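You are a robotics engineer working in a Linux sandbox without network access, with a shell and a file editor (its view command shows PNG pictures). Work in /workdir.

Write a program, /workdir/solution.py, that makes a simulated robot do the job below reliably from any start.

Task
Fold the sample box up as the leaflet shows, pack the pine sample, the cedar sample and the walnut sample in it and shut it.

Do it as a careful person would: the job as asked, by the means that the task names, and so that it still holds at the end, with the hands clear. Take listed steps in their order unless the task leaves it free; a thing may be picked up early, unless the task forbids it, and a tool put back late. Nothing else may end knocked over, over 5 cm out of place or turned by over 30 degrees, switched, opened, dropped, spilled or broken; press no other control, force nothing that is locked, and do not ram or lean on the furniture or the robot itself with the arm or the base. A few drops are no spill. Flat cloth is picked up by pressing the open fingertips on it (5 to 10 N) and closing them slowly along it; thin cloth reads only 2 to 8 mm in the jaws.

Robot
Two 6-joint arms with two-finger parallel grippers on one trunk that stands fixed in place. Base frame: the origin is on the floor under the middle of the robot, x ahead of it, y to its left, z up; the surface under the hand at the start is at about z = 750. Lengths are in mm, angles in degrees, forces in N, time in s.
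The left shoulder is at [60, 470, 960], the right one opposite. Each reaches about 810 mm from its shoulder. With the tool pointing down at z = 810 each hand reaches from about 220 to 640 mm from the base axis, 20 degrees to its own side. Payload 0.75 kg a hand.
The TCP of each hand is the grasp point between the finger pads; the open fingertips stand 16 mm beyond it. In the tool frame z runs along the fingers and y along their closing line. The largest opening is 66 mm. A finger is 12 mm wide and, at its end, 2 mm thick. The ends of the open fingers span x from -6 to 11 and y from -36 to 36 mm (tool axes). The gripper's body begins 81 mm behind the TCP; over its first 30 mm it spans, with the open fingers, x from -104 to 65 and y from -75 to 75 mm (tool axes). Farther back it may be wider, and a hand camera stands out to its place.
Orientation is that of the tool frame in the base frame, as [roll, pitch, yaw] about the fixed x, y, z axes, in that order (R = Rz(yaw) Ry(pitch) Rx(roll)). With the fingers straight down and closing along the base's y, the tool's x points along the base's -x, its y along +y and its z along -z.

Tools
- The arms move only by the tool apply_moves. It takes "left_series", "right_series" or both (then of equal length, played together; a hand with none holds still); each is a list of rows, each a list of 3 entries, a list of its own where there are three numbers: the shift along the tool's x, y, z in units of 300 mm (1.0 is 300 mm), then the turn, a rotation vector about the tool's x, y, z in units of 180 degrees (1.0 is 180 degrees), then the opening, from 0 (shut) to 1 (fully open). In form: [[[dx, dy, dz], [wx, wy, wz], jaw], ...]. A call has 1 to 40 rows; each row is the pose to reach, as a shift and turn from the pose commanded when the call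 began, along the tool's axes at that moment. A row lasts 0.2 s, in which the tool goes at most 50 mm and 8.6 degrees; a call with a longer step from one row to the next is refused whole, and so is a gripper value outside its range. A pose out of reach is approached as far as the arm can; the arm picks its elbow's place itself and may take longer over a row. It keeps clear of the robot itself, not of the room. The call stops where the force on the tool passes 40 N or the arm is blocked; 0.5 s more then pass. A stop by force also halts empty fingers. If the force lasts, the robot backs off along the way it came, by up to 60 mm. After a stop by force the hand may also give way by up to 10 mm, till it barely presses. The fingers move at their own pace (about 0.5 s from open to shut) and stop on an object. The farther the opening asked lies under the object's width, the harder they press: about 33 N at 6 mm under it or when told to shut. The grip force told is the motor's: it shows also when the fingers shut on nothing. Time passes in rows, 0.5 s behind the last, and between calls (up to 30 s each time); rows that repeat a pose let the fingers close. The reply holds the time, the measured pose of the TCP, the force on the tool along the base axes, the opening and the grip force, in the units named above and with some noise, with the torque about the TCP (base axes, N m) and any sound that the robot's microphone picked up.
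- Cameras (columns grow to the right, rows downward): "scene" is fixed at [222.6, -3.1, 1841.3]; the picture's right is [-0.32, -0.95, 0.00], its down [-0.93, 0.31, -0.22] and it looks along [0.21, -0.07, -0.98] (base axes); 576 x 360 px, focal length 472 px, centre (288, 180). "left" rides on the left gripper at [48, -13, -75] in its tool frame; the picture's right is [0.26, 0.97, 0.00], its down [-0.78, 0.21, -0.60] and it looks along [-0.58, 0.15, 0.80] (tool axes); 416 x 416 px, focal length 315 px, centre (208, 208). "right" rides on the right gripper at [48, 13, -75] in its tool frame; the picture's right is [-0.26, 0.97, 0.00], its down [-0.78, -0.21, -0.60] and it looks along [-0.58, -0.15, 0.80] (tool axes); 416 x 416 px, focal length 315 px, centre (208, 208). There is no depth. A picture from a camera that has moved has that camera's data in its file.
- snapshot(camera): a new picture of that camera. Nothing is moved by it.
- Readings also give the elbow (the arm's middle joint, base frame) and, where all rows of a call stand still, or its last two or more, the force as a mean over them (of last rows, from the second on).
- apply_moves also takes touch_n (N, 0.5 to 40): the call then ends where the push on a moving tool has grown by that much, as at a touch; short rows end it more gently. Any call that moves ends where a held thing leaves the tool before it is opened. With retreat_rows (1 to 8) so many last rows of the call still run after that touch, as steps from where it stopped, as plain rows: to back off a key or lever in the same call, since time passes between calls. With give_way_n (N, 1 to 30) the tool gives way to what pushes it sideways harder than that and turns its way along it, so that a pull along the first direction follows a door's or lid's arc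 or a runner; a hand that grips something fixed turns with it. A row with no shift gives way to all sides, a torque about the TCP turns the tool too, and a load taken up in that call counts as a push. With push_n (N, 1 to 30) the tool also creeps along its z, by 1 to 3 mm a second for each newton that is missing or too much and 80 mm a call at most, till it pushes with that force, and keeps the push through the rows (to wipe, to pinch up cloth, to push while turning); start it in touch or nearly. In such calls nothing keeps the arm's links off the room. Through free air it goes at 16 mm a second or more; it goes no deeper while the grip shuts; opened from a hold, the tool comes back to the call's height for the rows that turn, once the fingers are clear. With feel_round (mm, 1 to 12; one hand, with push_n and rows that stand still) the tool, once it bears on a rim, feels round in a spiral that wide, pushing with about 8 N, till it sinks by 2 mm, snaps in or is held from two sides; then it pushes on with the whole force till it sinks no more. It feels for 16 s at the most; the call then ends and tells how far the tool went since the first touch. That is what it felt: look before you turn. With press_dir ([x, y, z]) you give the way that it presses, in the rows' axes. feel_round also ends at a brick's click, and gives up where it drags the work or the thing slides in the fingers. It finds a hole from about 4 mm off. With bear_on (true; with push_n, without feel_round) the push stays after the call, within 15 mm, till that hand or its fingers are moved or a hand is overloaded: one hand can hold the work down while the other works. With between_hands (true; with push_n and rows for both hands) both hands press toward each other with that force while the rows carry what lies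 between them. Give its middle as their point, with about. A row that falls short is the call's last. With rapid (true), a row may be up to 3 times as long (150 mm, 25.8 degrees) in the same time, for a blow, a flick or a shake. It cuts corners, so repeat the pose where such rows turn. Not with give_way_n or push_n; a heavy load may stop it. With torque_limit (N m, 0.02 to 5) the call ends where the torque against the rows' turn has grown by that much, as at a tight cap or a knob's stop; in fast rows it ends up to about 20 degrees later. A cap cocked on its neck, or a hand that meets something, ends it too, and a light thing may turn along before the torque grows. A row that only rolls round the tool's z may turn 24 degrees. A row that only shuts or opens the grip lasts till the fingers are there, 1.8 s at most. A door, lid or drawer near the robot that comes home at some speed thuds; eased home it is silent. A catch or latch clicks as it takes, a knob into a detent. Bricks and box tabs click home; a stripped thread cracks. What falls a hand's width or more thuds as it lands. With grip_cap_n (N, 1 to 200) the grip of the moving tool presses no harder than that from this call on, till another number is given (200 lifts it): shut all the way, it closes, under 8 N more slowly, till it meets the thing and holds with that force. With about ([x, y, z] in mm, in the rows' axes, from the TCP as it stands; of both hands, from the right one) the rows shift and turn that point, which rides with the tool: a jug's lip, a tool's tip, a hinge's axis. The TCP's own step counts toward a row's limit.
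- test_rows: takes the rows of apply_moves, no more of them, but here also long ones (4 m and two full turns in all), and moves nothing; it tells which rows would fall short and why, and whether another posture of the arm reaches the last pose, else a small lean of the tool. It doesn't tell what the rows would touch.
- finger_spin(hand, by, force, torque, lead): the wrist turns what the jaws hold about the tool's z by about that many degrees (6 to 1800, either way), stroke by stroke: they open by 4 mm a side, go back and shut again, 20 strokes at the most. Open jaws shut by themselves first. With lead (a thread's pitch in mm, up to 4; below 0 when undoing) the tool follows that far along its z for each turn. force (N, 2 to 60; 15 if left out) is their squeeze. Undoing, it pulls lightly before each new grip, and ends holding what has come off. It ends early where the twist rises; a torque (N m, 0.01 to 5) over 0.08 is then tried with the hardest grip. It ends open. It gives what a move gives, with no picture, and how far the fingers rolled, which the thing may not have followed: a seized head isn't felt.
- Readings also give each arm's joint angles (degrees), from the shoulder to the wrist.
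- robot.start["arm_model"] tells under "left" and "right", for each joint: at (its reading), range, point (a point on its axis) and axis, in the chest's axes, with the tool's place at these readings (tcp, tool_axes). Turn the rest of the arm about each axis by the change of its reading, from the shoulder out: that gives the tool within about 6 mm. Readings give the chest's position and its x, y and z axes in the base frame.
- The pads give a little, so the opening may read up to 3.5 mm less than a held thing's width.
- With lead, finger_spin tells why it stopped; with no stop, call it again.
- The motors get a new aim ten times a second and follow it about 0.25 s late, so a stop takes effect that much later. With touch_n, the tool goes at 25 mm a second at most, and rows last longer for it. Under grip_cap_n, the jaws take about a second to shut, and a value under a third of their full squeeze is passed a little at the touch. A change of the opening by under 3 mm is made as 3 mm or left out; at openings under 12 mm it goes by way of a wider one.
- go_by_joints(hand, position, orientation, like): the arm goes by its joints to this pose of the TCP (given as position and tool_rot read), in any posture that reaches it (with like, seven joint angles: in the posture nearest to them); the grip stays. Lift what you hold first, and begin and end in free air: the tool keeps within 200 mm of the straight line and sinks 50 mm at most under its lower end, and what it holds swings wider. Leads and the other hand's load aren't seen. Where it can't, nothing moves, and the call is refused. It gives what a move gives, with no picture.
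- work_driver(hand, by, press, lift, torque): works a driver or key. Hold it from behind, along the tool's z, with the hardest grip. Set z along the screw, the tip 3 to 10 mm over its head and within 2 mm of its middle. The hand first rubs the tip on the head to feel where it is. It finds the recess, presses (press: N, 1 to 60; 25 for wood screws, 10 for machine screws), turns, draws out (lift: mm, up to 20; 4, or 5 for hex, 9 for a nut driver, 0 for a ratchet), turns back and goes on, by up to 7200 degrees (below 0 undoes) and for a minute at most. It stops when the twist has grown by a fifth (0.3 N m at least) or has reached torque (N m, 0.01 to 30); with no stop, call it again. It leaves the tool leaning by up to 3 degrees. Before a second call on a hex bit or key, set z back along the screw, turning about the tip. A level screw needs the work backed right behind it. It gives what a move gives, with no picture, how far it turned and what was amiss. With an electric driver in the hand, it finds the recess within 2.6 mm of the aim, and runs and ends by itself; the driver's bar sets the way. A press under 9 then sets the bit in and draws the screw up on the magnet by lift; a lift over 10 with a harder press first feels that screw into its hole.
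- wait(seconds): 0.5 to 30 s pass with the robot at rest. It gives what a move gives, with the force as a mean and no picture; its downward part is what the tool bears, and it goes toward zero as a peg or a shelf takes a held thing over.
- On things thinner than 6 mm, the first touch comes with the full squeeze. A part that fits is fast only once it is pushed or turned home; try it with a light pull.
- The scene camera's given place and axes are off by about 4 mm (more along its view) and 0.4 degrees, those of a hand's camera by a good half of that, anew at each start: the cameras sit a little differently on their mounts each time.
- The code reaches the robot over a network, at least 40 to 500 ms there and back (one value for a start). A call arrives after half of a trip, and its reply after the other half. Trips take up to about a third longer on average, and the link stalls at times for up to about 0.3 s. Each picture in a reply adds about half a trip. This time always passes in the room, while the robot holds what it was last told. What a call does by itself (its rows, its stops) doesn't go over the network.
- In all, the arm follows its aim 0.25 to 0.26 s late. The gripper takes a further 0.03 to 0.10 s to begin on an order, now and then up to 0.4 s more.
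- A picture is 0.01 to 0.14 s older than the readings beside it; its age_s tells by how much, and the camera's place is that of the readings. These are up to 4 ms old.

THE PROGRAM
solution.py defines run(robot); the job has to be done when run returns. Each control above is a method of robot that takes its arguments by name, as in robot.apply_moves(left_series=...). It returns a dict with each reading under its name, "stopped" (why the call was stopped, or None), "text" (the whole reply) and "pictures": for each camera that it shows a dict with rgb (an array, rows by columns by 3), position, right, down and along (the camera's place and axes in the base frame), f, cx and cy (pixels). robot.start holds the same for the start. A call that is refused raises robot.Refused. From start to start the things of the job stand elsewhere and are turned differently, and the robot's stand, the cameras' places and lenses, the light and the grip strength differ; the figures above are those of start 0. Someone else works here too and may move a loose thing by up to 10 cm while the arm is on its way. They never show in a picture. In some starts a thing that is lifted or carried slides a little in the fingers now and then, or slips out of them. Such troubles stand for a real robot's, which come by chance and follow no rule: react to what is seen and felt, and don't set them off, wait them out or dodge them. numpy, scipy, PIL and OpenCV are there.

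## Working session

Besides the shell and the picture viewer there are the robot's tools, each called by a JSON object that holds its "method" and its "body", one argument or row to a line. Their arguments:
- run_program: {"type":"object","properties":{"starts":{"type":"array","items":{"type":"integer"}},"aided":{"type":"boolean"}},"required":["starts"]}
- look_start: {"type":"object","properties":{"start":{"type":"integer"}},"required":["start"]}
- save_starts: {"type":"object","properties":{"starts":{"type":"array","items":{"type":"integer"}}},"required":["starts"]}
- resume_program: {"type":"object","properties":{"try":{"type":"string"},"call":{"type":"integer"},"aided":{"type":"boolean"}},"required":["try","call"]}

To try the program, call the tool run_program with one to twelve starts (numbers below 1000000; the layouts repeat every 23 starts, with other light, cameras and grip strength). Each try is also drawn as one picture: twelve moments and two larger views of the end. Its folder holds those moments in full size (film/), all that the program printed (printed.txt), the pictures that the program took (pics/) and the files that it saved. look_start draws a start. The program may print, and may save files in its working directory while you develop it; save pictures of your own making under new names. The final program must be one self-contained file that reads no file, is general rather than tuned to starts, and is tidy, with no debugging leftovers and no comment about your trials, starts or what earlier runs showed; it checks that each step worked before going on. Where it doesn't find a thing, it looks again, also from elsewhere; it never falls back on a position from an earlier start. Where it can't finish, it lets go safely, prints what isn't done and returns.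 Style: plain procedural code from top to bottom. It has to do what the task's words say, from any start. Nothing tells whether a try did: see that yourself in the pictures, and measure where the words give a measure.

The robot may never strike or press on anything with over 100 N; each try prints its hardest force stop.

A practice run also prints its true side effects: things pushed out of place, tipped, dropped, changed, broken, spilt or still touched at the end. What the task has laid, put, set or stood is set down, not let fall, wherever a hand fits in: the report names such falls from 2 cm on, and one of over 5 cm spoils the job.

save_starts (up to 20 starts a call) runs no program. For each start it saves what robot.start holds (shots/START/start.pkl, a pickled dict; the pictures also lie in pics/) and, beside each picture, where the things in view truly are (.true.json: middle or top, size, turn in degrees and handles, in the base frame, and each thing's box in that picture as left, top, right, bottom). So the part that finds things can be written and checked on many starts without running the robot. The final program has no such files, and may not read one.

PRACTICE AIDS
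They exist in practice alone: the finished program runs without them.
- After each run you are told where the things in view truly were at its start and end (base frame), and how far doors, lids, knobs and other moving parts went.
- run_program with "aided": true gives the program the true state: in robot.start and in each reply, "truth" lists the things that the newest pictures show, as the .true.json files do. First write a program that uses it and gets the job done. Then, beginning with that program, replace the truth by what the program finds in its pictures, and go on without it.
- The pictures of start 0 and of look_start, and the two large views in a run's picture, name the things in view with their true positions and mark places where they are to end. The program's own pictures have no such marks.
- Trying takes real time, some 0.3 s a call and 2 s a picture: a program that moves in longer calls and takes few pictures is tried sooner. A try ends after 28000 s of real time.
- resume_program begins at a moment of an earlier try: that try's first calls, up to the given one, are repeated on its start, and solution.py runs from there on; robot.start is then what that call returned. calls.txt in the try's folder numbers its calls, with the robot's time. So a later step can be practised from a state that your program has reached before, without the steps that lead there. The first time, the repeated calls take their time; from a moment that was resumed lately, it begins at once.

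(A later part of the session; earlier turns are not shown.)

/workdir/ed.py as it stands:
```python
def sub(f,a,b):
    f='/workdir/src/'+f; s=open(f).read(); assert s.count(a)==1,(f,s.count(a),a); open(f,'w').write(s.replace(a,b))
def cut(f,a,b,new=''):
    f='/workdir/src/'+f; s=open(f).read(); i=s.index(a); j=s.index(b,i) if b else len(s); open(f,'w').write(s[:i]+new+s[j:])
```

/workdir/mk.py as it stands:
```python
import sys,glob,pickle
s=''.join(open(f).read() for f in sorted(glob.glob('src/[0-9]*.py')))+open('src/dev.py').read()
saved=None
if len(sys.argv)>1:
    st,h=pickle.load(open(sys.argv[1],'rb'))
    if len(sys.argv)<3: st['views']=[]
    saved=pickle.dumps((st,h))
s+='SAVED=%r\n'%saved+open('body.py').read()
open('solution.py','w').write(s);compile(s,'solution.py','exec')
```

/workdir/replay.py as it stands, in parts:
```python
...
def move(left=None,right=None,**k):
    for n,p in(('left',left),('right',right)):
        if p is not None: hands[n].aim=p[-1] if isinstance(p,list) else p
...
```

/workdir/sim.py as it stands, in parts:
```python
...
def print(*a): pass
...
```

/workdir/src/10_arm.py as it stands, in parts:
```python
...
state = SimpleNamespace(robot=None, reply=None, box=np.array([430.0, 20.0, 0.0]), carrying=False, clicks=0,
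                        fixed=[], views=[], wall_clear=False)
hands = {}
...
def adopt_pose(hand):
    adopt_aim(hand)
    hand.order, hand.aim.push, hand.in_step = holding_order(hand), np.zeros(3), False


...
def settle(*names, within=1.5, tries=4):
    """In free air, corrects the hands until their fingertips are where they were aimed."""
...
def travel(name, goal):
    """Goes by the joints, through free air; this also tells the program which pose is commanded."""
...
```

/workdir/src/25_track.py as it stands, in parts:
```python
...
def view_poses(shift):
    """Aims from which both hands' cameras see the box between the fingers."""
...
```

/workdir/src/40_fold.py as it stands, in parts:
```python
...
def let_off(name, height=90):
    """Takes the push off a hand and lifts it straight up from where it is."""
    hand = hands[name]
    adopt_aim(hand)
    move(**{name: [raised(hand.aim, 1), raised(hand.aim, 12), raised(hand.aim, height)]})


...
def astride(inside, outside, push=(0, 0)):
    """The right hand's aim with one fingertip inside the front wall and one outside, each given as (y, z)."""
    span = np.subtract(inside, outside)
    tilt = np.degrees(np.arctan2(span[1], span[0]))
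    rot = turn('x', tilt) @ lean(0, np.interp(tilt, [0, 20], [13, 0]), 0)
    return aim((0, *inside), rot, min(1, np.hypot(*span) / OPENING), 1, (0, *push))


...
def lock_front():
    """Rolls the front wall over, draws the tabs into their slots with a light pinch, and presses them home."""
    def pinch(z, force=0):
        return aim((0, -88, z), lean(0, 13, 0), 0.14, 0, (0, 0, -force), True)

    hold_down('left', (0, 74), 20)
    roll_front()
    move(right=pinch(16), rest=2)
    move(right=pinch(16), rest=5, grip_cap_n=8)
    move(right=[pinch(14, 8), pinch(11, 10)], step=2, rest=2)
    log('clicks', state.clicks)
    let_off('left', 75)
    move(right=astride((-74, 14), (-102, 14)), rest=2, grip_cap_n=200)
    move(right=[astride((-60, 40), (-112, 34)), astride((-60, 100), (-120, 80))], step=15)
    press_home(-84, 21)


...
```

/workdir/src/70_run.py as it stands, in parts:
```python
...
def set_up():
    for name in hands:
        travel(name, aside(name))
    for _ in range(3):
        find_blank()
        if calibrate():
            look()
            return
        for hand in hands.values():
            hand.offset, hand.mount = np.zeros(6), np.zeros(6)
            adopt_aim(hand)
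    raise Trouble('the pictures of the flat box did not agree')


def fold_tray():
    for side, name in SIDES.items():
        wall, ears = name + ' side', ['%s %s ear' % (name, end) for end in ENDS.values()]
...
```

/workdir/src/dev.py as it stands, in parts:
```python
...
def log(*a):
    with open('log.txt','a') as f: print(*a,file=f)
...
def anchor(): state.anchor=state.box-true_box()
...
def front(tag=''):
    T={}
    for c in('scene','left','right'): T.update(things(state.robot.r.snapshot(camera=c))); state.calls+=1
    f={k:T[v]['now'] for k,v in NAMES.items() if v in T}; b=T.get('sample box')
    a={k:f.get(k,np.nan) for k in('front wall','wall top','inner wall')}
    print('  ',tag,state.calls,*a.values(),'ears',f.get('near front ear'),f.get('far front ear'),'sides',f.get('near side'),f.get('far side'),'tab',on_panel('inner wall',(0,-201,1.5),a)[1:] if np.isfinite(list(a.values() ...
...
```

View /workdir/tmp/a.png

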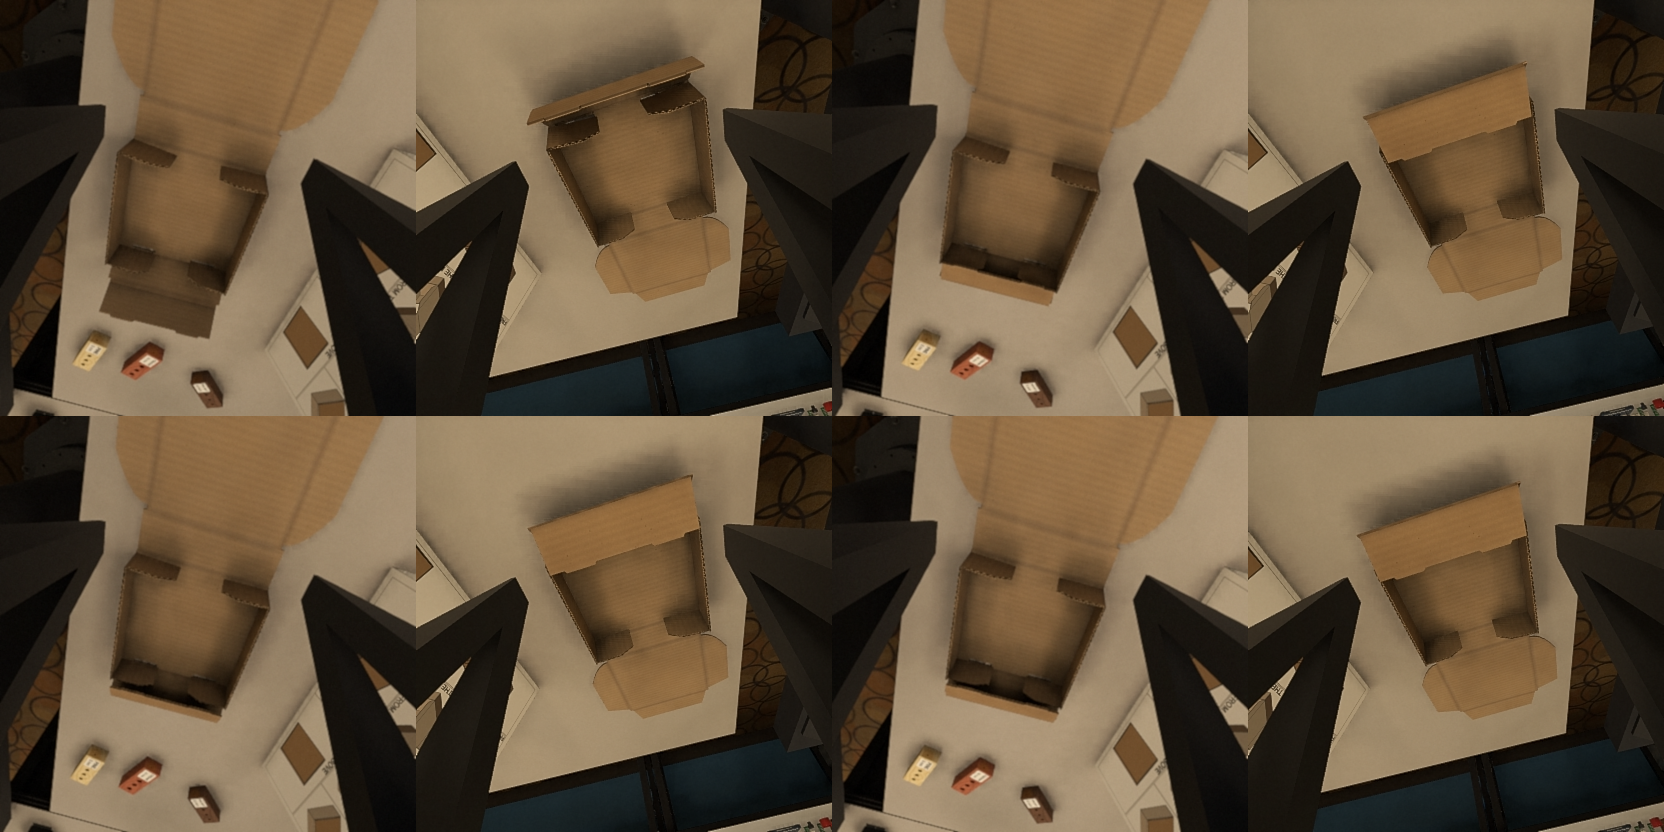

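{"method": "resume_program", "body": {
  "try": "092_start513",
  "call": 178,
  "aided": true
}}

```text
start 513: the program ran to its end; ended at 475 s after 85 calls; force stops 0; side effects: none; picture: runs/103_start513/film.png
truly, at the start (base frame, mm): sample box middle [474.0, 46.0, 751.0], turned 8.0 degrees; pine sample middle [334.0, -297.0, 763.0], turned -104.0 degrees; sample box inside top [474.0, 48.0, 753.0], turned 8.0 degrees; cedar sample middle [439.0, -285.0, 763.0], turned -111.0 degrees; walnut sample middle [590.0, -323.0, 763.0], turned -52.0 degrees; sample box left side middle [363.0, 30.0, 751.0], turned to 0.0 degrees (shut 90.0, open 0.0); sample box left back ear middle [346.0, 145.0, 751.0], turned to 0.0 degrees (shut 90.0, open 0.0); sample box inner wall middle [500.0, -126.0, 751.0], turned to 0.0 degrees (shut 90.0, open 0.0); sample box left front ear middle [381.0, -86.0, 751.0], turned to -0.0 degrees (shut 90.0, open 0.0); sample box wall top middle [496.0, -98.0, 751.0], turned to -0.0 degrees (shut 90.0, open 0.0); sample box front wall middle [491.0, -70.0, 751.0], turned to -0.0 degrees (shut 90.0, open 0.0); sample box back wall middle [457.0, 162.0, 751.0], turned to -0.0 degrees (shut 90.0, open 0.0); sample box left lid wing middle [339.0, 261.0, 751.0], turned to 0.0 degrees (shut 90.0, open 0.0); sample box right front ear middle [602.0, -54.0, 751.0], turned to -0.0 degrees (shut 90.0, open 0.0); sample box lid middle [440.0, 273.0, 751.0], turned to 0.0 degrees (shut 90.0, open 0.0); sample box right side middle [585.0, 63.0, 751.0], turned to 0.0 degrees (shut 90.0, open 0.0)
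truly, at the end (base frame, mm): sample box middle [425.0, 88.0, 752.0], turned 3.0 degrees; sample box inside top [425.0, 90.0, 753.0], turned 3.0 degrees; sample box wall top middle [430.0, 0.0, 803.0], turned to 85.6 degrees (shut 90.0, open 0.0); sample box inner wall middle [430.0, 4.0, 778.0], turned to 93.5 degrees (shut 90.0, open 0.0); sample box front wall middle [431.0, -3.0, 777.0], turned to 89.5 degrees (shut 90.0, open 0.0); sample box left back ear middle [363.0, 171.0, 777.0], turned to 94.1 degrees (shut 90.0, open 0.0); sample box right back ear middle [478.0, 178.0, 777.0], turned to 92.6 degrees (shut 90.0, open 0.0); sample box back wall middle [419.0, 205.0, 752.0], turned to -0.1 degrees (shut 90.0, open 0.0); sample box left side middle [339.0, 83.0, 777.0], turned to 89.9 degrees (shut 90.0, open 0.0); sample box right side middle [512.0, 93.0, 777.0], turned to 89.9 degrees (shut 90.0, open 0.0); sample box lid middle [412.0, 317.0, 751.0], turned to 0.1 degrees (shut 90.0, open 0.0); sample box left lid wing middle [310.0, 315.0, 752.0], turned to 0.2 degrees (shut 90.0, open 0.0); sample box right lid wing middle [514.0, 326.0, 752.0], turned to 0.2 degrees (shut 90.0, open 0.0); sample box lid flap middle [406.0, 425.0, 752.0], turned to 0.2 degrees (shut 90.0, open 0.0); leaflet middle [736.0, 59.0, 883.0], turned -88.0 degrees
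truly, parts that move: sample box left side turns from 90 (shut) to 0 (open) degrees: 0 at the start, 0 to 160.9 on the way, 89.9 at the end; sample box left back ear turns from 90 (shut) to 0 (open) degrees: 0 at the start, -78.5 to 159.3 on the way, 94.1 at the end; sample box inner wall turns from 90 (shut) to 0 (open) degrees: 0 at the start, 0 to 112.6 on the way, 93.5 at the end; sample box left front ear turns from 90 (shut) to 0 (open) degrees: -0 at the start, -78.5 to 153 on the way, 94.8 at the end; sample box wall top turns from 90 (shut) to 0 (open) degrees: -0 at the start, -0 to 96.2 on the way, 85.6 at the end; sample box front wall turns from 90 (shut) to 0 (open) degrees: -0 at the start, -0.1 to 90.9 on the way, 89.5 at the end; sample box back wall turns from 90 (shut) to 0 (open) degrees: -0 at the start, -0.4 to 2.9 on the way, -0.1 at the end; sample box left lid wing turns from 90 (shut) to 0 (open) degrees: 0 at the start, 0 to 0.3 on the way, 0.2 at the end
d one
#209 427s spy | l [-3 78 6] e[-0.3 0.9 0.2] F[-1 1 20] 20 w0.0/25 | r [-2 -78 12] e[-2.3 1.5 1.3] F[3 5 -3] 7 w14.3/8
    212 89.5 70.2 104.6 ears None None sides 90.0 90.0 tab [-80.4   3.7] moved [1. 0. 0.]
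#213 430s spy | l* [-4 77 5] e[-0.6 0.9 -0.2] F[1 -1 19] 19 w0.0/25 | r [-2 -88 9] e[-2.1 0.3 -6.8] F[12 18 -4] 22 w8.1/31
    216 90.1 67.3 112.6 ears None None sides 89.9 89.9 tab [-85.    3.8] moved [1. 0. 0.]
#217 433s spy | l* [-4 77 5] e[-0.7 0.7 -0.2] F[1 -1 20] 20 w0.0/25 | r [-3 -88 10] e[-2.8 0.1 -5.6] F[7 10 -2] 12 w8.8/9
    220 90.1 67.4 112.5 ears None None sides 89.9 89.9 tab [-85.    3.7] moved [ 0. -1.  0.]
#221 436s spy | l* [-4 77 5] e[-0.7 0.6 -0.4] F[1 -1 19] 19 w0.0/25 | r [-3 -88 8] e[-3. -0.2 -3.2] F[-5 -6 13] 15 w8.8/9
    224 89.8 76.0 104.3 ears None None sides 89.9 89.9 tab [-85.1   2.8] moved [ 0. -1.  0.]
#225 440s spy | l [-4 78 78] e[0.1 0.7 -2.1] F[0 1 -5] 5 w0.0/25 | r* [-3 -88 8] e[-3.1 -0.2 -3.4] F[-5 -5 11] 13 w8.8/9
#226 441s spy | r [-3 -78 7] e[-2.5 -3.6 -7.1] F[4 7 -5] 9 w28.5/0
    229 89.6 78.0 101.0 ears None None sides 89.9 89.9 tab [-83.9   2.6] moved [1. 2. 0.]
#230 444s spy | r [0 -63 95] e[-0. -2.8 -4.7] F[11 11 -2] 16 w63.2/0
#231 448s spy | r [-2 -84 65] e[-2.2 0.5 -1.2] F[0 0 4] 4 w0.0/26
    234 89.6 78.0 101.0 ears None None sides 89.9 89.9 tab [-83.9   2.6] moved [1. 2. 0.]
#235 450s spy | r [0 -85 64] e[0.2 -0.8 -1.7] F[-8 -10 2] 13 w0.0/25
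    238 89.6 78.0 101.0 ears None None sides 89.9 89.9 tab [-83.9   2.6] moved [1. 2. 0.]
#239 453s spy | r [0 -85 62] e[0.4 -0.7 -3.6] F[11 15 -3] 18 w0.0/26
    242 89.6 78.0 101.0 ears None None sides 89.9 89.9 tab [-83.9   2.6] moved [1. 2. 0.]
#243 455s spy | r [0 -85 64] e[-0.4 -1.1 -1.7] F[11 15 -3] 19 w0.0/26
    246 89.6 78.0 101.0 ears None None sides 89.9 89.9 tab [-83.9   2.6] moved [1. 2. 0.]
#247 457s spy | r [1 -85 69] e[0.8 -0.9 2.6] F[-3 -4 -4] 6 w0.0/26
    250 89.6 78.0 101.0 ears None None sides 89.9 89.9 tab [-83.9   2.6] moved [1. 2. 0.]
#251 460s spy | r [-2 -85 54] e[-1.5 -0.7 0.3] F[2 4 9] 10 w0.0/26 heard: click, click
    254 90.5 81.3 97.8 ears None None sides 89.9 89.9 tab [-83.9   2.1] moved [1. 3. 0.]
#255 462s spy | r [-1 -86 54] e[0.2 -0.9 -0.7] F[8 10 19] 23 w0.0/26
    258 89.5 83.6 95.5 ears None None sides 89.9 89.9 tab [-83.8   1.9] moved [1. 3. 0.]
#260 474s spy | r [-4 -90 94] e[-2.2 -3.8 -8.9] F[-1 -2 -8] 8 w0.0/26
   end 263 89.5 85.6 93.5 ears None None sides 89.9 89.9 tab [-83.8   1.7] moved [0. 1. 0.]
clicks 2
```

```bash
cd /workdir && cat runs/103_start513/printed.txt | head -30; grep -H "^clicks" runs/0[789]*/log.txt | tr '\n' ' '; for r in 093_start513 093_start510 093_start518 080_start305; do echo $r; grep -E "roll_front|lock_front|press_home" runs/$r/log.txt | head -14 | cut -c1-190; done
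```

```text
#179 395s job | l [5 215 280] e[0.2 0. -0.2] F[-9 6 -4] 11 w65.8/0
#180 396s job | r [5 -200 269] e[-0.3 -0.3 -0.6] F[-2 -1 3] 3 w65.7/0
   start 184 46.2 5.9 27.3 ears 90.3 94.7 sides None None tab [-140.6   94.4] moved [0. 0. 0.]
{'far side': np.float64(89.96343062946723), 'near side': np.float64(85.49115043881136), 'far front ear': np.float64(96.205242128142), 'near front ear': np.float64(92.441961829591), 'far back ear': np.float64(90.67603059489134), 'near back ear': np.float64(91.91642561534735), 'front wall': np.float64(43.91286011410308), 'inner wall': np.float64(18.743324729592313), 'back wall': 0.0, 'lid': 0.0, 'flap': 0.0, 'far wing': 0.0, 'near wing': 0.0}
#185 400s spy | l [0 76 99] e[-0. 2.2 -1.2] F[0 -2 3] 4 w0.0/25
#186 402s spy | l [-3 77 6] e[-2.9 2.6 0.5] F[-2 4 16] 17 w0.0/25
#187 403s spy | l [-3 77 5] e[-0.1 -0. -0.2] F[2 -3 16] 16 w0.0/25
#188 407s spy | l* [-3 77 5] e[-0.3 0. -0.2] F[2 -2 15] 16 w0.0/25 | r [-2 -172 70] e[-2.2 -0.3 -0.4] F[1 1 3] 4 w65.7/0
    191 45.5 5.8 27.3 ears 90.3 94.6 sides 85.5 89.4 tab [-141.8   93.8] moved [ 0. -1.  0.]
#192 412s spy | l* [-3 77 5] e[-0.3 0.3 -0.2] F[3 -2 17] 17 w0.0/25 | r [0 -78 70] e[0.4 -4.5 -1.9] F[-11 -12 2] 17 w65.3/0
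    195 90.6 11.9 37.5 ears 92.5 94.6 sides 85.5 89.4 tab [-50.   92.4] moved [ 0. -1.  0.]
#196 415s spy | l* [-3 77 5] e[-0.3 0.6 -0.2] F[2 -1 18] 18 w0.0/25 | r [3 -66 56] e[2.8 -3.4 1.8] F[-8 -11 8] 16 w65.7/0
    199 90.9 43.3 52.9 ears 97.7 100.6 sides 85.3 89.3 tab [-34.8  51.2] moved [ 0. -1.  0.]
#200 418s spy | l* [-3 77 5] e[-0.3 0.6 -0.2] F[2 -2 16] 16 w0.0/25 | r [2 -63 46] e[2.4 -1.8 1.8] F[-8 -9 7] 14 w47.3/1
    203 90.7 61.7 54.2 ears None None sides 85.9 89.3 tab [-38.7  32.7] moved [ 0. -1.  0.]
#204 422s spy | l* [-3 77 5] e[-0.4 0.6 -0.2] F[2 -2 17] 17 w0.0/25 | r [-2 -59 13] e[-1.9 3.9 3.6] F[-10 -14 4] 18 w36.1/1
    207 88.5 96.2 53.3 ears None None sides 90.0 90.0 tab [-58.7   8.3] moved [ 0. -1.  0.]
#208 426s spy | l* [-3 78 6] e[-0.3 1. 0.6] F[-2 3 2] 4 w0.0/24 | r [-2 -78 12] e[-2.3 1.9 1.3] F[4 8 0] 9 w14.6/8 stopped in row 7 (right hand): the held thing left the tool; the commanded pose is now the measured one
#209 427s spy | l [-3 78 6] e[-0.3 0.9 0.2] F[-1 1 20] 20 w0.0/25 | r [-2 -78 12] e[-2.3 1.5 1.3] F[3 5 -3] 7 w14.3/8
    212 89.5 70.2 104.6 ears None None sides 90.0 90.0 tab [-80.4   3.7] moved [1. 0. 0.]
#213 430s spy | l* [-4 77 5] e[-0.6 0.9 -0.2] F[1 -1 19] 19 w0.0/25 | r [-2 -88 9] e[-2.1 0.3 -6.8] F[12 18 -4] 22 w8.1/31
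    216 90.1 67.3 112.6 ears None None sides 89.9 89.9 tab [-85.    3.8] moved [1. 0. 0.]
#217 433s spy | l* [-4 77 5] e[-0.7 0.7 -0.2] F[1 -1 20] 20 w0.0/25 | r [-3 -88 10] e[-2.8 0.1 -5.6] F[7 10 -2] 12 w8.8/9
    220 90.1 67.4 112.5 ears None None sides 89.9 89.9 tab [-85.    3.7] moved [ 0. -1.  0.]
#221 436s spy | l* [-4 77 5] e[-0.7 0.6 -0.4] F[1 -1 19] 19 w0.0/25 | r [-3 -88 8] e[-3. -0.2 -3.2] F[-5 -6 13] 15 w8.8/9
    224 89.8 76.0 104.3 ears None None sides 89.9 89.9 tab [-85.1   2.8] moved [ 0. -1.  0.]
#225 440s spy | l [-4 78 78] e[0.1 0.7 -2.1] F[0 1 -5] 5 w0.0/25 | r* [-3 -88 8] e[-3.1 -0.2 -3.4] F[-5 -5 11] 13 w8.8/9
#226 441s spy | r [-3 -78 7] e[-2.5 -3.6 -7.1] F[4 7 -5] 9 w28.5/0
    229 89.6 78.0 101.0 ears None None sides 89.9 89.9 tab [-83.9   2.6] moved [1. 2. 0.]
#230 444s spy | r [0 -63 95] e[-0. -2.8 -4.7] F[11 11 -2] 16 w63.2/0
runs/070_start9/log.txt:clicks 2 runs/070_start9/log.txt:clicks 0 runs/073_start202/log.txt:clicks 2 runs/073_start202/log.txt:clicks 0 runs/073_start202/log.txt:clicks 0 runs/074_start200/log.txt:clicks 2 runs/074_start201/log.txt:clicks 2 runs/074_start203/log.txt:clicks 2 runs/074_start204/log.txt:clicks 2 runs/077_start204/log.txt:clicks 2 runs/078_start300/log.txt:clicks 2 runs/078_start303/log.txt:clicks 2 runs/078_start304/log.txt:clicks 0 runs/078_start304/log.txt:clicks 2 runs/080_start305/log.txt:clicks 2 runs/080_start306/log.txt:clicks 0 runs/080_start306/log.txt:clicks 2 runs/080_start307/log.txt:clicks 2 runs/093_start510/log.txt:clicks 0 runs/093_start513/log.txt:clicks 2 runs/093_start518/log.txt:clicks 2 093_start513
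#181 406s roll_front | l* [-2 76 5] e[-0.2 0.1 -0.2] F[-1 -1 16] 16 w0.0/25 | r [-2 -172 70] e[-1.6 -0.2 -0. ] F[2 1 4] 4 w65.8/0
#182 410s roll_front | l* [-2 76 5] e[-0.1 0.3 -0.2] F[-1 -1 18] 18 w0.0/24 | r [0 -79 70] e[-0.2 -5.5 -2.4] F[-11 -13 3] 17 w65.3/0
#183 411s roll_front | l* [-2 76 5] e[0. 0.5 -0.3] F[0 -1 18] 19 w0.0/25 | r [2 -66 55] e[2.5 -3.3 1.2] F[-9 -10 8] 15 w65.7/0
#184 412s roll_front | l* [-2 76 5] e[-0.1 0.5 -0.2] F[-1 -1 19] 19 w0.0/25 | r [2 -62 47] e[2.4 -1.1 2.8] F[-8 -8 8] 14 w47.5/2
#185 415s roll_front | l* [-2 76 5] e[-0.1 0.5 -0.2] F[0 -1 19] 19 w0.0/25 | r [-1 -60 15] e[-1.1 2.9 5.6] F[-10 -15 5] 19 w36.3/1
#186 418s roll_front | l* [-2 77 6] e[-0.1 1.1 0.4] F[-1 2 3] 4 w0.0/25 | r [0 -80 15] e[-0.5 -0.2 4. ] F[4 7 1] 8 w14.0/7 stopped in row 7 (right hand): the held thing left the tool; the co
#187 419s roll_front | l [-2 77 5] e[-0. 0.9 -0. ] F[4 -2 20] 21 w0.0/25 | r [0 -80 15] e[-0.4 -0.4 4. ] F[-1 -1 -1] 2 w14.0/6
#188 420s lock_front | l* [-2 77 5] e[0. 1. -0.1] F[2 -2 20] 20 w0.0/25 | r [0 -88 15] e[0.4 -0.3 -1.3] F[10 16 -1] 19 w8.1/32
#189 422s lock_front | l* [-2 77 5] e[-0.1 1. -0.1] F[2 -1 20] 20 w0.0/25 | r [0 -88 15] e[0.3 -0.3 -1.2] F[7 11 -3] 13 w8.7/9
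#190 424s lock_front | l* [-2 77 5] e[0. 1. -0.2] F[2 -1 19] 20 w0.0/25 | r [0 -88 11] e[0.3 -0.3 -0.1] F[-1 -2 16] 16 w9.1/11 heard: click, click
#192 428s lock_front | r [-1 -77 7] e[-0.6 -3.1 -6.7] F[0 -1 -5] 5 w27.7/0
#193 430s lock_front | r [1 -64 95] e[1.1 -3.9 -4.5] F[10 12 -3] 16 w60.8/0
#194 434s press_home | r [-2 -83 65] e[-2.1 0.7 -1.3] F[1 1 3] 4 w0.0/25
#199 439s press_home | r [-1 -84 54] e[-1. -0.5 0.4] F[5 7 10] 13 w0.0/26
093_start510
#194 409s roll_front | l* [-5 77 5] e[-0.7 0.5 -0.4] F[0 -1 15] 15 w0.0/24 | r [0 -174 72] e[-0. -2.3 1.7] F[2 2 3] 4 w66.1/0
#195 413s roll_front | l* [-5 77 5] e[-0.6 0.9 -0.6] F[0 -1 16] 16 w0.0/25 | r [1 -79 70] e[0.6 -5.4 -2.1] F[-12 -14 4] 18 w65.5/0
#196 415s roll_front | l* [-5 78 5] e[-0.6 1.6 -0.4] F[1 -1 17] 17 w0.0/24 | r [4 -66 56] e[3.8 -3. 2.2] F[-9 -11 8] 16 w66.1/0
#197 416s roll_front | l* [-5 78 5] e[-0.7 1.6 -0.3] F[1 -2 16] 17 w0.0/25 | r [4 -64 46] e[3.6 -2.7 2.1] F[-7 -10 7] 14 w47.9/1
#198 418s roll_front | l* [-5 78 5] e[-0.7 1.6 -0.3] F[0 0 18] 18 w0.0/25 | r [-2 -59 14] e[-1.7 3.7 5.4] F[-11 -16 3] 19 w36.4/1
#199 421s roll_front | l* [-5 77 6] e[-0.5 0.9 0.3] F[1 -2 1] 2 w0.0/25 | r [-2 -78 13] e[-1.6 2.4 1.6] F[10 15 -1] 18 w15.4/0 stopped in row 7 (right hand): the held thing left the tool; th
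#200 422s roll_front | l [-5 77 5] e[-0.5 0.6 -0.3] F[3 -1 17] 17 w0.0/25 | r [-2 -78 12] e[-2.4 1.8 1.1] F[9 14 -5] 17 w16.1/2
#201 424s lock_front | l* [-5 77 5] e[-0.5 0.9 -0.4] F[2 -2 18] 19 w0.0/25 | r [-2 -87 13] e[-2.2 0.9 -2.9] F[11 19 -2] 22 w8.0/32
#202 426s lock_front | l* [-5 77 5] e[-0.6 0.8 -0.4] F[2 -1 19] 19 w0.0/25 | r [-3 -87 13] e[-2.6 0.9 -2.7] F[4 8 -2] 9 w8.8/9
#203 427s lock_front | l* [-5 77 5] e[-0.5 0.8 -0.5] F[2 -2 18] 18 w0.0/24 | r [-3 -87 11] e[-2.5 0.8 0.5] F[4 8 13] 15 w8.8/9
#205 431s lock_front | r [-2 -78 9] e[-1.8 -4.5 -5.5] F[-3 -5 -3] 7 w27.6/0
#206 433s lock_front | r [0 -62 97] e[-0.2 -1.5 -2.5] F[11 12 -3] 17 w63.3/0
#207 437s press_home | r [-2 -85 68] e[-2.1 -0.7 1.9] F[2 2 4] 5 w0.0/25
#211 441s press_home | r [0 -84 56] e[-0.4 0.3 1.8] F[1 3 8] 9 w0.0/26
093_start518
#199 404s roll_front | l* [-5 77 4] e[-0.1 0.3 -0.3] F[0 -3 18] 19 w0.0/18 | r [1 -172 70] e[0.9 -0.2 -0.1] F[2 0 4] 5 w66.1/0
#200 407s roll_front | l* [-5 77 4] e[-0.1 0.5 -0.3] F[2 -1 19] 19 w0.0/18 | r [1 -79 70] e[0.8 -5.5 -1.7] F[-11 -14 4] 18 w65.2/0
#201 409s roll_front | l* [-5 77 4] e[-0. 0.8 -0.5] F[0 -1 18] 18 w0.0/19 | r [3 -66 56] e[3.2 -2.7 2.1] F[-8 -11 7] 16 w66.1/0
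#202 410s roll_front | l* [-5 77 4] e[-0. 0.8 -0.5] F[1 -3 19] 19 w0.0/18 | r [3 -64 45] e[3.1 -3. 1.4] F[-8 -9 7] 14 w48.1/1
#203 412s roll_front | l* [-5 77 4] e[-0.1 0.7 -0.5] F[1 -2 18] 18 w0.0/19 | r [-2 -59 15] e[-1.7 4.4 5.7] F[-10 -16 5] 19 w36.5/1
#204 415s roll_front | l* [-5 77 4] e[-0.1 0.8 -0.5] F[1 -1 18] 18 w0.0/19 | r [-2 -74 16] e[-1.7 6.1 5.3] F[9 18 0] 21 w18.8/18
#205 416s lock_front | l* [-5 78 4] e[0. 1. -0.5] F[0 -2 19] 19 w0.0/19 | r [-1 -87 18] e[-1.4 0.6 1.7] F[9 16 1] 18 w8.4/25
#206 418s lock_front | l* [-5 78 4] e[0. 1.1 -0.5] F[2 -2 18] 19 w0.0/19 | r [-1 -87 18] e[-1.4 0.9 1.8] F[-11 -15 3] 19 w8.7/8
#207 420s lock_front | l* [-5 78 4] e[0. 1.1 -0.5] F[2 -3 19] 19 w0.0/19 | r [-1 -87 9] e[-1. 0.7 -2. ] F[0 1 11] 11 w9.3/7 heard: click, click
#209 424s lock_front | r [0 -76 14] e[-0.3 -1.6 -0. ] F[5 8 -3] 10 w27.5/0
#210 425s lock_front | r [1 -63 99] e[1.4 -2.8 -0.7] F[10 13 -4] 17 w60.6/0
#211 429s press_home | r [-3 -86 69] e[-3. -1.6 2.6] F[1 3 3] 4 w0.0/19
#214 432s press_home | r [1 -84 56] e[0.9 0.3 2.2] F[-4 -6 12] 14 w0.0/19
#333 682s press_home | r [-1 -85 67] e[-1.4 -0.8 0.6] F[3 1 3] 4 w0.0/19
080_start305
#204 417s roll_front | l* [-3 77 5] e[-0.1 0.1 -0.1] F[3 -3 17] 18 w0.0/18 | r [-3 -172 70] e[-2.8 -0.2 -0.2] F[2 0 4] 4 w65.5/0
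#205 421s roll_front | l* [-3 77 5] e[-0.1 0.2 -0.2] F[3 -3 18] 19 w0.0/19 | r [1 -79 70] e[1. -5. -1.8] F[-10 -13 3] 17 w65.1/0
#206 422s roll_front | l* [-3 78 5] e[-0.1 0.4 -0.2] F[3 -3 18] 18 w0.0/18 | r [4 -66 56] e[3.6 -3.2 2. ] F[-7 -9 8] 14 w65.8/0
#207 424s roll_front | l* [-3 78 5] e[-0.1 0.3 -0.1] F[2 -4 17] 18 w0.0/18 | r [3 -63 46] e[2.5 -2.2 1.8] F[-8 -9 6] 14 w47.6/1
#208 426s roll_front | l* [-3 78 5] e[-0.2 0.3 -0.1] F[3 -3 18] 18 w0.0/18 | r [-3 -59 13] e[-2.8 4. 4.2] F[-11 -15 4] 19 w36.4/1 NEAR LIMIT right [ 58.1  61.6  43.1 -14.4  75.2  57.5]
#209 429s roll_front | l* [-3 78 5] e[-0.2 0.4 -0.2] F[2 -3 18] 19 w0.0/18 | r [-2 -75 14] e[-2. 5.4 3.1] F[5 8 -4] 10 w18.2/13
#210 430s lock_front | l* [-3 78 5] e[0.1 0.8 -0.2] F[3 -2 18] 19 w0.0/18 | r [-2 -87 15] e[-1.7 0.6 -0.7] F[10 15 -4] 18 w8.4/23
#211 432s lock_front | l* [-3 78 5] e[0.1 0.8 -0.2] F[2 -2 18] 18 w0.0/18 | r [-2 -87 15] e[-1.7 0.7 -0.6] F[10 14 -4] 18 w8.8/8
#212 434s lock_front | l* [-3 78 5] e[0.1 0.8 -0.2] F[3 -3 18] 19 w0.0/18 | r [-1 -87 10] e[-1.3 0.7 -1.2] F[-5 -7 11] 14 w9.1/8
#213 436s lock_front | l* [-3 78 5] e[0.1 0.8 -0.3] F[3 -3 18] 18 w0.0/18 | r [-1 -88 5] e[-1.2 0.3 -3.3] F[-1 -2 13] 13 w8.8/8 heard: click, click
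#215 440s lock_front | r [2 -75 15] e[1.8 -0.8 0.8] F[5 6 -5] 9 w28.0/0
#216 442s lock_front | r [-2 -61 98] e[-1.7 -1. -2.1] F[8 9 -2] 12 w63.3/0
#217 446s press_home | r [-3 -82 68] e[-2.8 2. 1.6] F[1 2 3] 4 w0.0/17
#219 448s press_home | r [-2 -83 55] e[-1.6 0.6 1.4] F[2 6 12] 13 w0.0/18
```

```bash
cd /workdir && python3 - <<'E'
from ed import *
sub('40_fold.py',"""    move(right=pinch(16), rest=2)
    move(right=pinch(16), rest=5, grip_cap_n=8)
    move(right=[pinch(14, 8), pinch(11, 10)], step=2, rest=2)
    log('clicks', state.clicks)
    let_off('left', 75)
""","""    for _ in range(3):
        move(right=astride((-80, 21), (-95, 22)), step=5, grip_cap_n=200)
        settle('right', within=3, tries=2)
        move(right=pinch(21), rest=2)
        move(right=pinch(21), rest=5, grip_cap_n=8)
        move(right=[pinch(19, 8), pinch(11, 11)], step=1.5, rest=4)
        log('clicks', state.clicks)
        front()  # dev
        if state.clicks > 1:
            break
        move(right=astride((-80, 11), (-95, 12)), rest=2)
    let_off('left', 75)
""")
E
cat > body.py <<'E'
def job():
    state.verbose=False
    for n in hands: adopt_pose(hands[n]); travel(n,view_poses(0)[n])
    anchor()
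    state.clicks=0
    lock_front()
    front('end'); print('clicks',state.clicks)
E
python3 mk.py runs/092_start513/state_178.pkl
```

```text
(no output)
```

{"method": "resume_program", "body": {
  "try": "092_start513",
  "call": 178,
  "aided": true
}}

```text
start 513: the program ran to its end; ended at 457 s after 35 calls; force stops 0; side effects: none; picture: runs/104_start513/film.png
truly, at the start (base frame, mm): sample box middle [474.0, 46.0, 751.0], turned 8.0 degrees; pine sample middle [334.0, -297.0, 763.0], turned -104.0 degrees; sample box inside top [474.0, 48.0, 753.0], turned 8.0 degrees; cedar sample middle [439.0, -285.0, 763.0], turned -111.0 degrees; walnut sample middle [590.0, -323.0, 763.0], turned -52.0 degrees; sample box left side middle [363.0, 30.0, 751.0], turned to 0.0 degrees (shut 90.0, open 0.0); sample box left back ear middle [346.0, 145.0, 751.0], turned to 0.0 degrees (shut 90.0, open 0.0); sample box inner wall middle [500.0, -126.0, 751.0], turned to 0.0 degrees (shut 90.0, open 0.0); sample box left front ear middle [381.0, -86.0, 751.0], turned to -0.0 degrees (shut 90.0, open 0.0); sample box wall top middle [496.0, -98.0, 751.0], turned to -0.0 degrees (shut 90.0, open 0.0); sample box front wall middle [491.0, -70.0, 751.0], turned to -0.0 degrees (shut 90.0, open 0.0); sample box back wall middle [457.0, 162.0, 751.0], turned to -0.0 degrees (shut 90.0, open 0.0); sample box left lid wing middle [339.0, 261.0, 751.0], turned to 0.0 degrees (shut 90.0, open 0.0); sample box right front ear middle [602.0, -54.0, 751.0], turned to -0.0 degrees (shut 90.0, open 0.0); sample box lid middle [440.0, 273.0, 751.0], turned to 0.0 degrees (shut 90.0, open 0.0); sample box right side middle [585.0, 63.0, 751.0],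 turned to 0.0 degrees (shut 90.0, open 0.0)
truly, at the end (base frame, mm): sample box middle [426.0, 88.0, 752.0], turned 3.0 degrees; sample box inside top [426.0, 89.0, 753.0], turned 3.0 degrees; walnut sample middle [590.0, -323.0, 763.0], turned -52.0 degrees; sample box wall top middle [431.0, -1.0, 803.0], turned to 86.8 degrees (shut 90.0, open 0.0); sample box inner wall middle [431.0, 3.0, 778.0], turned to 92.4 degrees (shut 90.0, open 0.0); sample box front wall middle [431.0, -4.0, 777.0], turned to 89.4 degrees (shut 90.0, open 0.0); sample box left back ear middle [363.0, 170.0, 777.0], turned to 94.1 degrees (shut 90.0, open 0.0); sample box right back ear middle [479.0, 178.0, 777.0], turned to 92.6 degrees (shut 90.0, open 0.0); sample box back wall middle [419.0, 205.0, 752.0], turned to -0.1 degrees (shut 90.0, open 0.0); sample box left side middle [340.0, 82.0, 777.0], turned to 90.0 degrees (shut 90.0, open 0.0); sample box right side middle [512.0, 93.0, 777.0], turned to 90.0 degrees (shut 90.0, open 0.0); sample box lid middle [412.0, 317.0, 751.0], turned to 0.1 degrees (shut 90.0, open 0.0); sample box left lid wing middle [310.0, 314.0, 752.0], turned to 0.2 degrees (shut 90.0, open 0.0); sample box right lid wing middle [514.0, 326.0, 752.0], turned to 0.2 degrees (shut 90.0, open 0.0); sample box lid flap middle [406.0, 424.0, 752.0], turned to 0.2 degrees (shut 90.0, open 0.0); leaflet middle [736.0, 59.0, 883.0], turned -88.0 degrees
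truly, parts that move: sample box left side turns from 90 (shut) to 0 (open) degrees: 0 at the start, 0 to 90 on the way, 90 at the end; sample box left back ear turns from 90 (shut) to 0 (open) degrees: 0 at the start, 0 to 94.2 on the way, 94.1 at the end; sample box inner wall turns from 90 (shut) to 0 (open) degrees: 0 at the start, 0 to 112.9 on the way, 92.4 at the end; sample box left front ear turns from 90 (shut) to 0 (open) degrees: -0 at the start, -0 to 97.8 on the way, 89.6 at the end; sample box wall top turns from 90 (shut) to 0 (open) degrees: -0 at the start, -0 to 95.6 on the way, 86.8 at the end; sample box front wall turns from 90 (shut) to 0 (open) degrees: -0 at the start, -0 to 90.9 on the way, 89.4 at the end; sample box back wall turns from 90 (shut) to 0 (open) degrees: -0 at the start, -0.4 to 1.4 on the way, -0.1 at the end; sample box left lid wing turns from 90 (shut) to 0 (open) degrees: 0 at the start, 0 to 0.2 on the way, 0.2 at the end
    199 89.6 80.6 99.8 ears 89.6 89.6 sides 90.0 90.0 tab [-85.1   2.3] moved [ 1. -1.  0.]
   end 213 89.4 86.8 92.4 ears None None sides 90.0 90.0 tab [-83.9   1.6] moved [1. 1. 0.]
clicks 2
```

```bash
cd /workdir && d=$(ls -d runs/1*_start513 | tail -1); grep -E "roll_front|lock_front|press_home|settle|clicks" $d/log.txt | cut -d'|' -f1,3 | cut -c1-150 | tail -22
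```

```text
#185 406s roll_front | r [-2 -172 70] e[-1.8 0.1 -0.3] F[1 1 3] 4 w65.7/0
#186 410s roll_front | r [0 -79 70] e[0.3 -4.6 -1.5] F[-11 -12 3] 17 w65.3/0
#187 411s roll_front | r [2 -66 56] e[2.4 -3.5 2.2] F[-9 -11 8] 16 w65.7/0
#188 413s roll_front | r [2 -63 46] e[2.4 -1.9 1.6] F[-8 -8 8] 14 w47.3/1
#189 415s roll_front | r [-2 -60 13] e[-1.8 3.5 3.8] F[-11 -16 4] 19 w36.3/1
#190 418s roll_front | r [-1 -78 14] e[-1. 2.1 3.2] F[-4 -5 0] 6 w16.0/7
#191 420s lock_front | r [-2 -78 18] e[-1.5 2.3 -3.1] F[7 10 0] 12 w15.9/2 stopped in row 2 (right hand): the held thing left the tool; the commanded 
#192 421s lock_front | r [-2 -79 18] e[-2.3 0.6 -2.9] F[2 5 -5] 7 w14.6/3
#193 422s settle | r [-2 -79 21] e[-2.4 0.8 0. ] F[-3 -2 -5] 6 w14.4/2
#194 424s lock_front | r [-1 -88 18] e[-1.4 -0.2 -3.2] F[12 18 0] 22 w8.1/31
#195 426s lock_front | r [-1 -88 18] e[-1.5 -0.3 -3.2] F[11 15 1] 19 w8.8/8
#196 429s lock_front | r [-2 -88 6] e[-2.2 -0.3 -5. ] F[4 7 10] 13 w9.2/6 heard: click, click
clicks 2
#201 434s lock_front 
#202 436s lock_front 
#203 440s press_home 
#204 441s settle 
#205 442s settle 
#206 443s settle 
#207 444s press_home 
```

```bash
cd /workdir && python3 mk.py runs/092_start513/state_202.pkl
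```

```text
(no output)
```

{"method": "resume_program", "body": {
  "try": "092_start513",
  "call": 202,
  "aided": true
}}

```text
start 513: the program ran to its end; ended at 533 s after 49 calls; force stops 0; side effects: none; picture: runs/105_start513/film.png
truly, at the start (base frame, mm): sample box middle [474.0, 46.0, 751.0], turned 8.0 degrees; pine sample middle [334.0, -297.0, 763.0], turned -104.0 degrees; sample box inside top [474.0, 48.0, 753.0], turned 8.0 degrees; cedar sample middle [439.0, -285.0, 763.0], turned -111.0 degrees; walnut sample middle [590.0, -323.0, 763.0], turned -52.0 degrees; sample box left side middle [363.0, 30.0, 751.0], turned to 0.0 degrees (shut 90.0, open 0.0); sample box left back ear middle [346.0, 145.0, 751.0], turned to 0.0 degrees (shut 90.0, open 0.0); sample box inner wall middle [500.0, -126.0, 751.0], turned to 0.0 degrees (shut 90.0, open 0.0); sample box left front ear middle [381.0, -86.0, 751.0], turned to -0.0 degrees (shut 90.0, open 0.0); sample box wall top middle [496.0, -98.0, 751.0], turned to -0.0 degrees (shut 90.0, open 0.0); sample box front wall middle [491.0, -70.0, 751.0], turned to -0.0 degrees (shut 90.0, open 0.0); sample box back wall middle [457.0, 162.0, 751.0], turned to -0.0 degrees (shut 90.0, open 0.0); sample box left lid wing middle [339.0, 261.0, 751.0], turned to 0.0 degrees (shut 90.0, open 0.0); sample box right front ear middle [602.0, -54.0, 751.0], turned to -0.0 degrees (shut 90.0, open 0.0); sample box lid middle [440.0, 273.0, 751.0], turned to 0.0 degrees (shut 90.0, open 0.0); sample box right side middle [585.0, 63.0, 751.0], turned to 0.0 degrees (shut 90.0, open 0.0)
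truly, at the end (base frame, mm): sample box middle [432.0, 92.0, 752.0], turned 4.0 degrees; sample box inside top [432.0, 94.0, 753.0], turned 4.0 degrees; walnut sample middle [590.0, -323.0, 763.0], turned -52.0 degrees; sample box inner wall middle [439.0, -14.0, 807.0], turned to 68.5 degrees (shut 90.0, open 0.0); sample box wall top middle [440.0, -35.0, 792.0], turned to 35.7 degrees (shut 90.0, open 0.0); sample box left back ear middle [370.0, 175.0, 776.0], turned to 93.7 degrees (shut 90.0, open 0.0); sample box front wall middle [439.0, -17.0, 770.0], turned to 46.0 degrees (shut 90.0, open 0.0); sample box left front ear middle [382.0, 0.0, 776.0], turned to 89.0 degrees (shut 90.0, open 0.0); sample box right back ear middle [484.0, 183.0, 776.0], turned to 92.1 degrees (shut 90.0, open 0.0); sample box back wall middle [425.0, 209.0, 752.0], turned to -0.1 degrees (shut 90.0, open 0.0); sample box left side middle [347.0, 87.0, 777.0], turned to 91.7 degrees (shut 90.0, open 0.0); sample box right side middle [518.0, 97.0, 777.0], turned to 91.7 degrees (shut 90.0, open 0.0); sample box lid middle [418.0, 321.0, 751.0], turned to 0.1 degrees (shut 90.0, open 0.0); sample box left lid wing middle [316.0, 318.0, 752.0], turned to 0.2 degrees (shut 90.0, open 0.0); sample box right lid wing middle [520.0, 331.0, 752.0], turned to 0.2 degrees (shut 90.0, open 0.0); sample box lid flap middle [411.0, 428.0, 752.0], turned to 0.2 degrees (shut 90.0, open 0.0)
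truly, parts that move: sample box left side turns from 90 (shut) to 0 (open) degrees: 0 at the start, 0 to 91.8 on the way, 91.7 at the end; sample box left back ear turns from 90 (shut) to 0 (open) degrees: 0 at the start, 0 to 94.2 on the way, 93.7 at the end; sample box inner wall turns from 90 (shut) to 0 (open) degrees: 0 at the start, 0 to 119.6 on the way, 68.5 at the end; sample box left front ear turns from 90 (shut) to 0 (open) degrees: -0 at the start, -0 to 97.8 on the way, 89 at the end; sample box wall top turns from 90 (shut) to 0 (open) degrees: -0 at the start, -0 to 95.4 on the way, 35.7 at the end; sample box front wall turns from 90 (shut) to 0 (open) degrees: -0 at the start, -0 to 90.9 on the way, 46 at the end; sample box back wall turns from 90 (shut) to 0 (open) degrees: -0 at the start, -1 to 0.9 on the way, -0.1 at the end; sample box left lid wing turns from 90 (shut) to 0 (open) degrees: 0 at the start, 0 to 0.2 on the way, 0.2 at the end
    221 90.1 67.3 112.6 ears 89.7 89.7 sides 91.7 91.7 tab [-85.    3.8] moved [1. 1. 1.]
    229 90.1 68.1 111.8 ears None None sides 91.6 91.6 tab [-85.    3.7] moved [0. 0. 1.]
    237 90.0 69.0 111.0 ears None None sides 91.5 91.5 tab [-85.1   3.6] moved [0. 0. 1.]
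   end 251 46.0 35.7 68.5 ears 89.0 None sides 91.7 91.7 tab [-83.3  70.7] moved [6. 2. 1.]
clicks 0
```

```bash
cd /workdir && d=$(ls -d runs/1*_start513 | tail -1); grep -E "roll_front|lock_front|settle|clicks" $d/log.txt | cut -d'|' -f1,3 | cut -c1-150 | tail -32
```

```text
#209 463s roll_front | r [-2 -112 95] e[-1.6 0.1 -0.3] F[-8 -6 4] 11 w65.7/0
#210 467s roll_front | r [2 -59 44] e[1.6 -1.6 2.5] F[-9 -10 6] 15 w44.5/1
#211 470s roll_front | r [-2 -59 10] e[-2.4 3.6 1.5] F[-11 -15 2] 19 w37.2/1
#212 472s roll_front | r [-3 -80 7] e[-2.6 0.3 -3.8] F[4 6 -6] 9 w16.9/1
#213 474s lock_front | r [-5 -79 17] e[-5. 1.3 -4. ] F[5 9 -6] 12 w13.4/2
#214 475s settle | r [-4 -79 20] e[-4.4 1.2 -1.1] F[-2 0 -6] 6 w13.3/1
#215 476s settle | r [-2 -78 21] e[-2.2 2. 0.3] F[10 16 -4] 20 w14.2/2
#216 478s lock_front | r [-1 -86 22] e[-0.8 1.7 1.3] F[12 17 -1] 21 w8.1/31
#217 480s lock_front | r [-1 -86 22] e[-0.9 1.6 1.2] F[-2 1 0] 3 w8.6/9
#218 483s lock_front | r [0 -86 11] e[0.2 1.7 0.4] F[2 4 11] 12 w9.2/5
clicks 0
#222 486s lock_front | r [0 -78 15] e[0.2 2.2 3.7] F[-12 -14 1] 18 w15.9/1
#223 487s lock_front | r [-1 -79 19] e[-0.6 1.2 -2.2] F[8 12 -6] 15 w16.1/2
#224 488s lock_front | r [-1 -87 20] e[-0.8 1.3 -1. ] F[10 18 0] 20 w8.1/33
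#225 490s lock_front | r [-1 -87 20] e[-0.9 1.2 -0.7] F[5 9 0] 10 w8.6/9
#226 494s lock_front | r [-1 -87 9] e[-1.4 1. -1.6] F[-3 -2 10] 10 w9.1/6
clicks 0
#230 496s lock_front | r [-2 -79 13] e[-1.7 1.5 1.8] F[-12 -14 2] 19 w15.3/1
#231 498s lock_front | r [-1 -78 20] e[-0.8 2. -0.8] F[7 12 -6] 15 w15.3/1
#232 499s lock_front | r [1 -87 22] e[0.5 1.5 0.9] F[11 16 0] 19 w8.1/30
#233 501s lock_front | r [0 -87 22] e[0.4 1.4 0.8] F[12 17 0] 21 w8.6/9
#234 504s lock_front | r [0 -87 10] e[-0.4 1.3 -1.5] F[-2 -1 10] 11 w9.1/6
clicks 0
#238 507s lock_front | r [-2 -78 12] e[-2.2 2. 0.7] F[-10 -13 2] 16 w15.7/1
#240 511s lock_front 
#241 513s lock_front 
#243 518s settle 
#244 519s settle 
```

```bash
cd /workdir && python3 - <<'E'
from ed import *
sub('40_fold.py',"""    for _ in range(3):
        move(right=astride((-80, 21), (-95, 22)), step=5, grip_cap_n=200)
        settle('right', within=3, tries=2)
        move(right=pinch(21), rest=2)
        move(right=pinch(21), rest=5, grip_cap_n=8)
        move(right=[pinch(19, 8), pinch(11, 11)], step=1.5, rest=4)
""","""    for grip in (12, 15, 18):
        move(right=astride((-80, 21), (-95, 22)), step=5, grip_cap_n=200)
        settle('right', within=3, tries=2)
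        move(right=pinch(21), rest=2)
        move(right=pinch(21), rest=5, grip_cap_n=grip)
        move(right=[pinch(19, grip), pinch(11, grip * 1.3)], step=1.5, rest=4)
""")
E
python3 mk.py runs/092_start513/state_202.pkl
```

```text
(no output)
```

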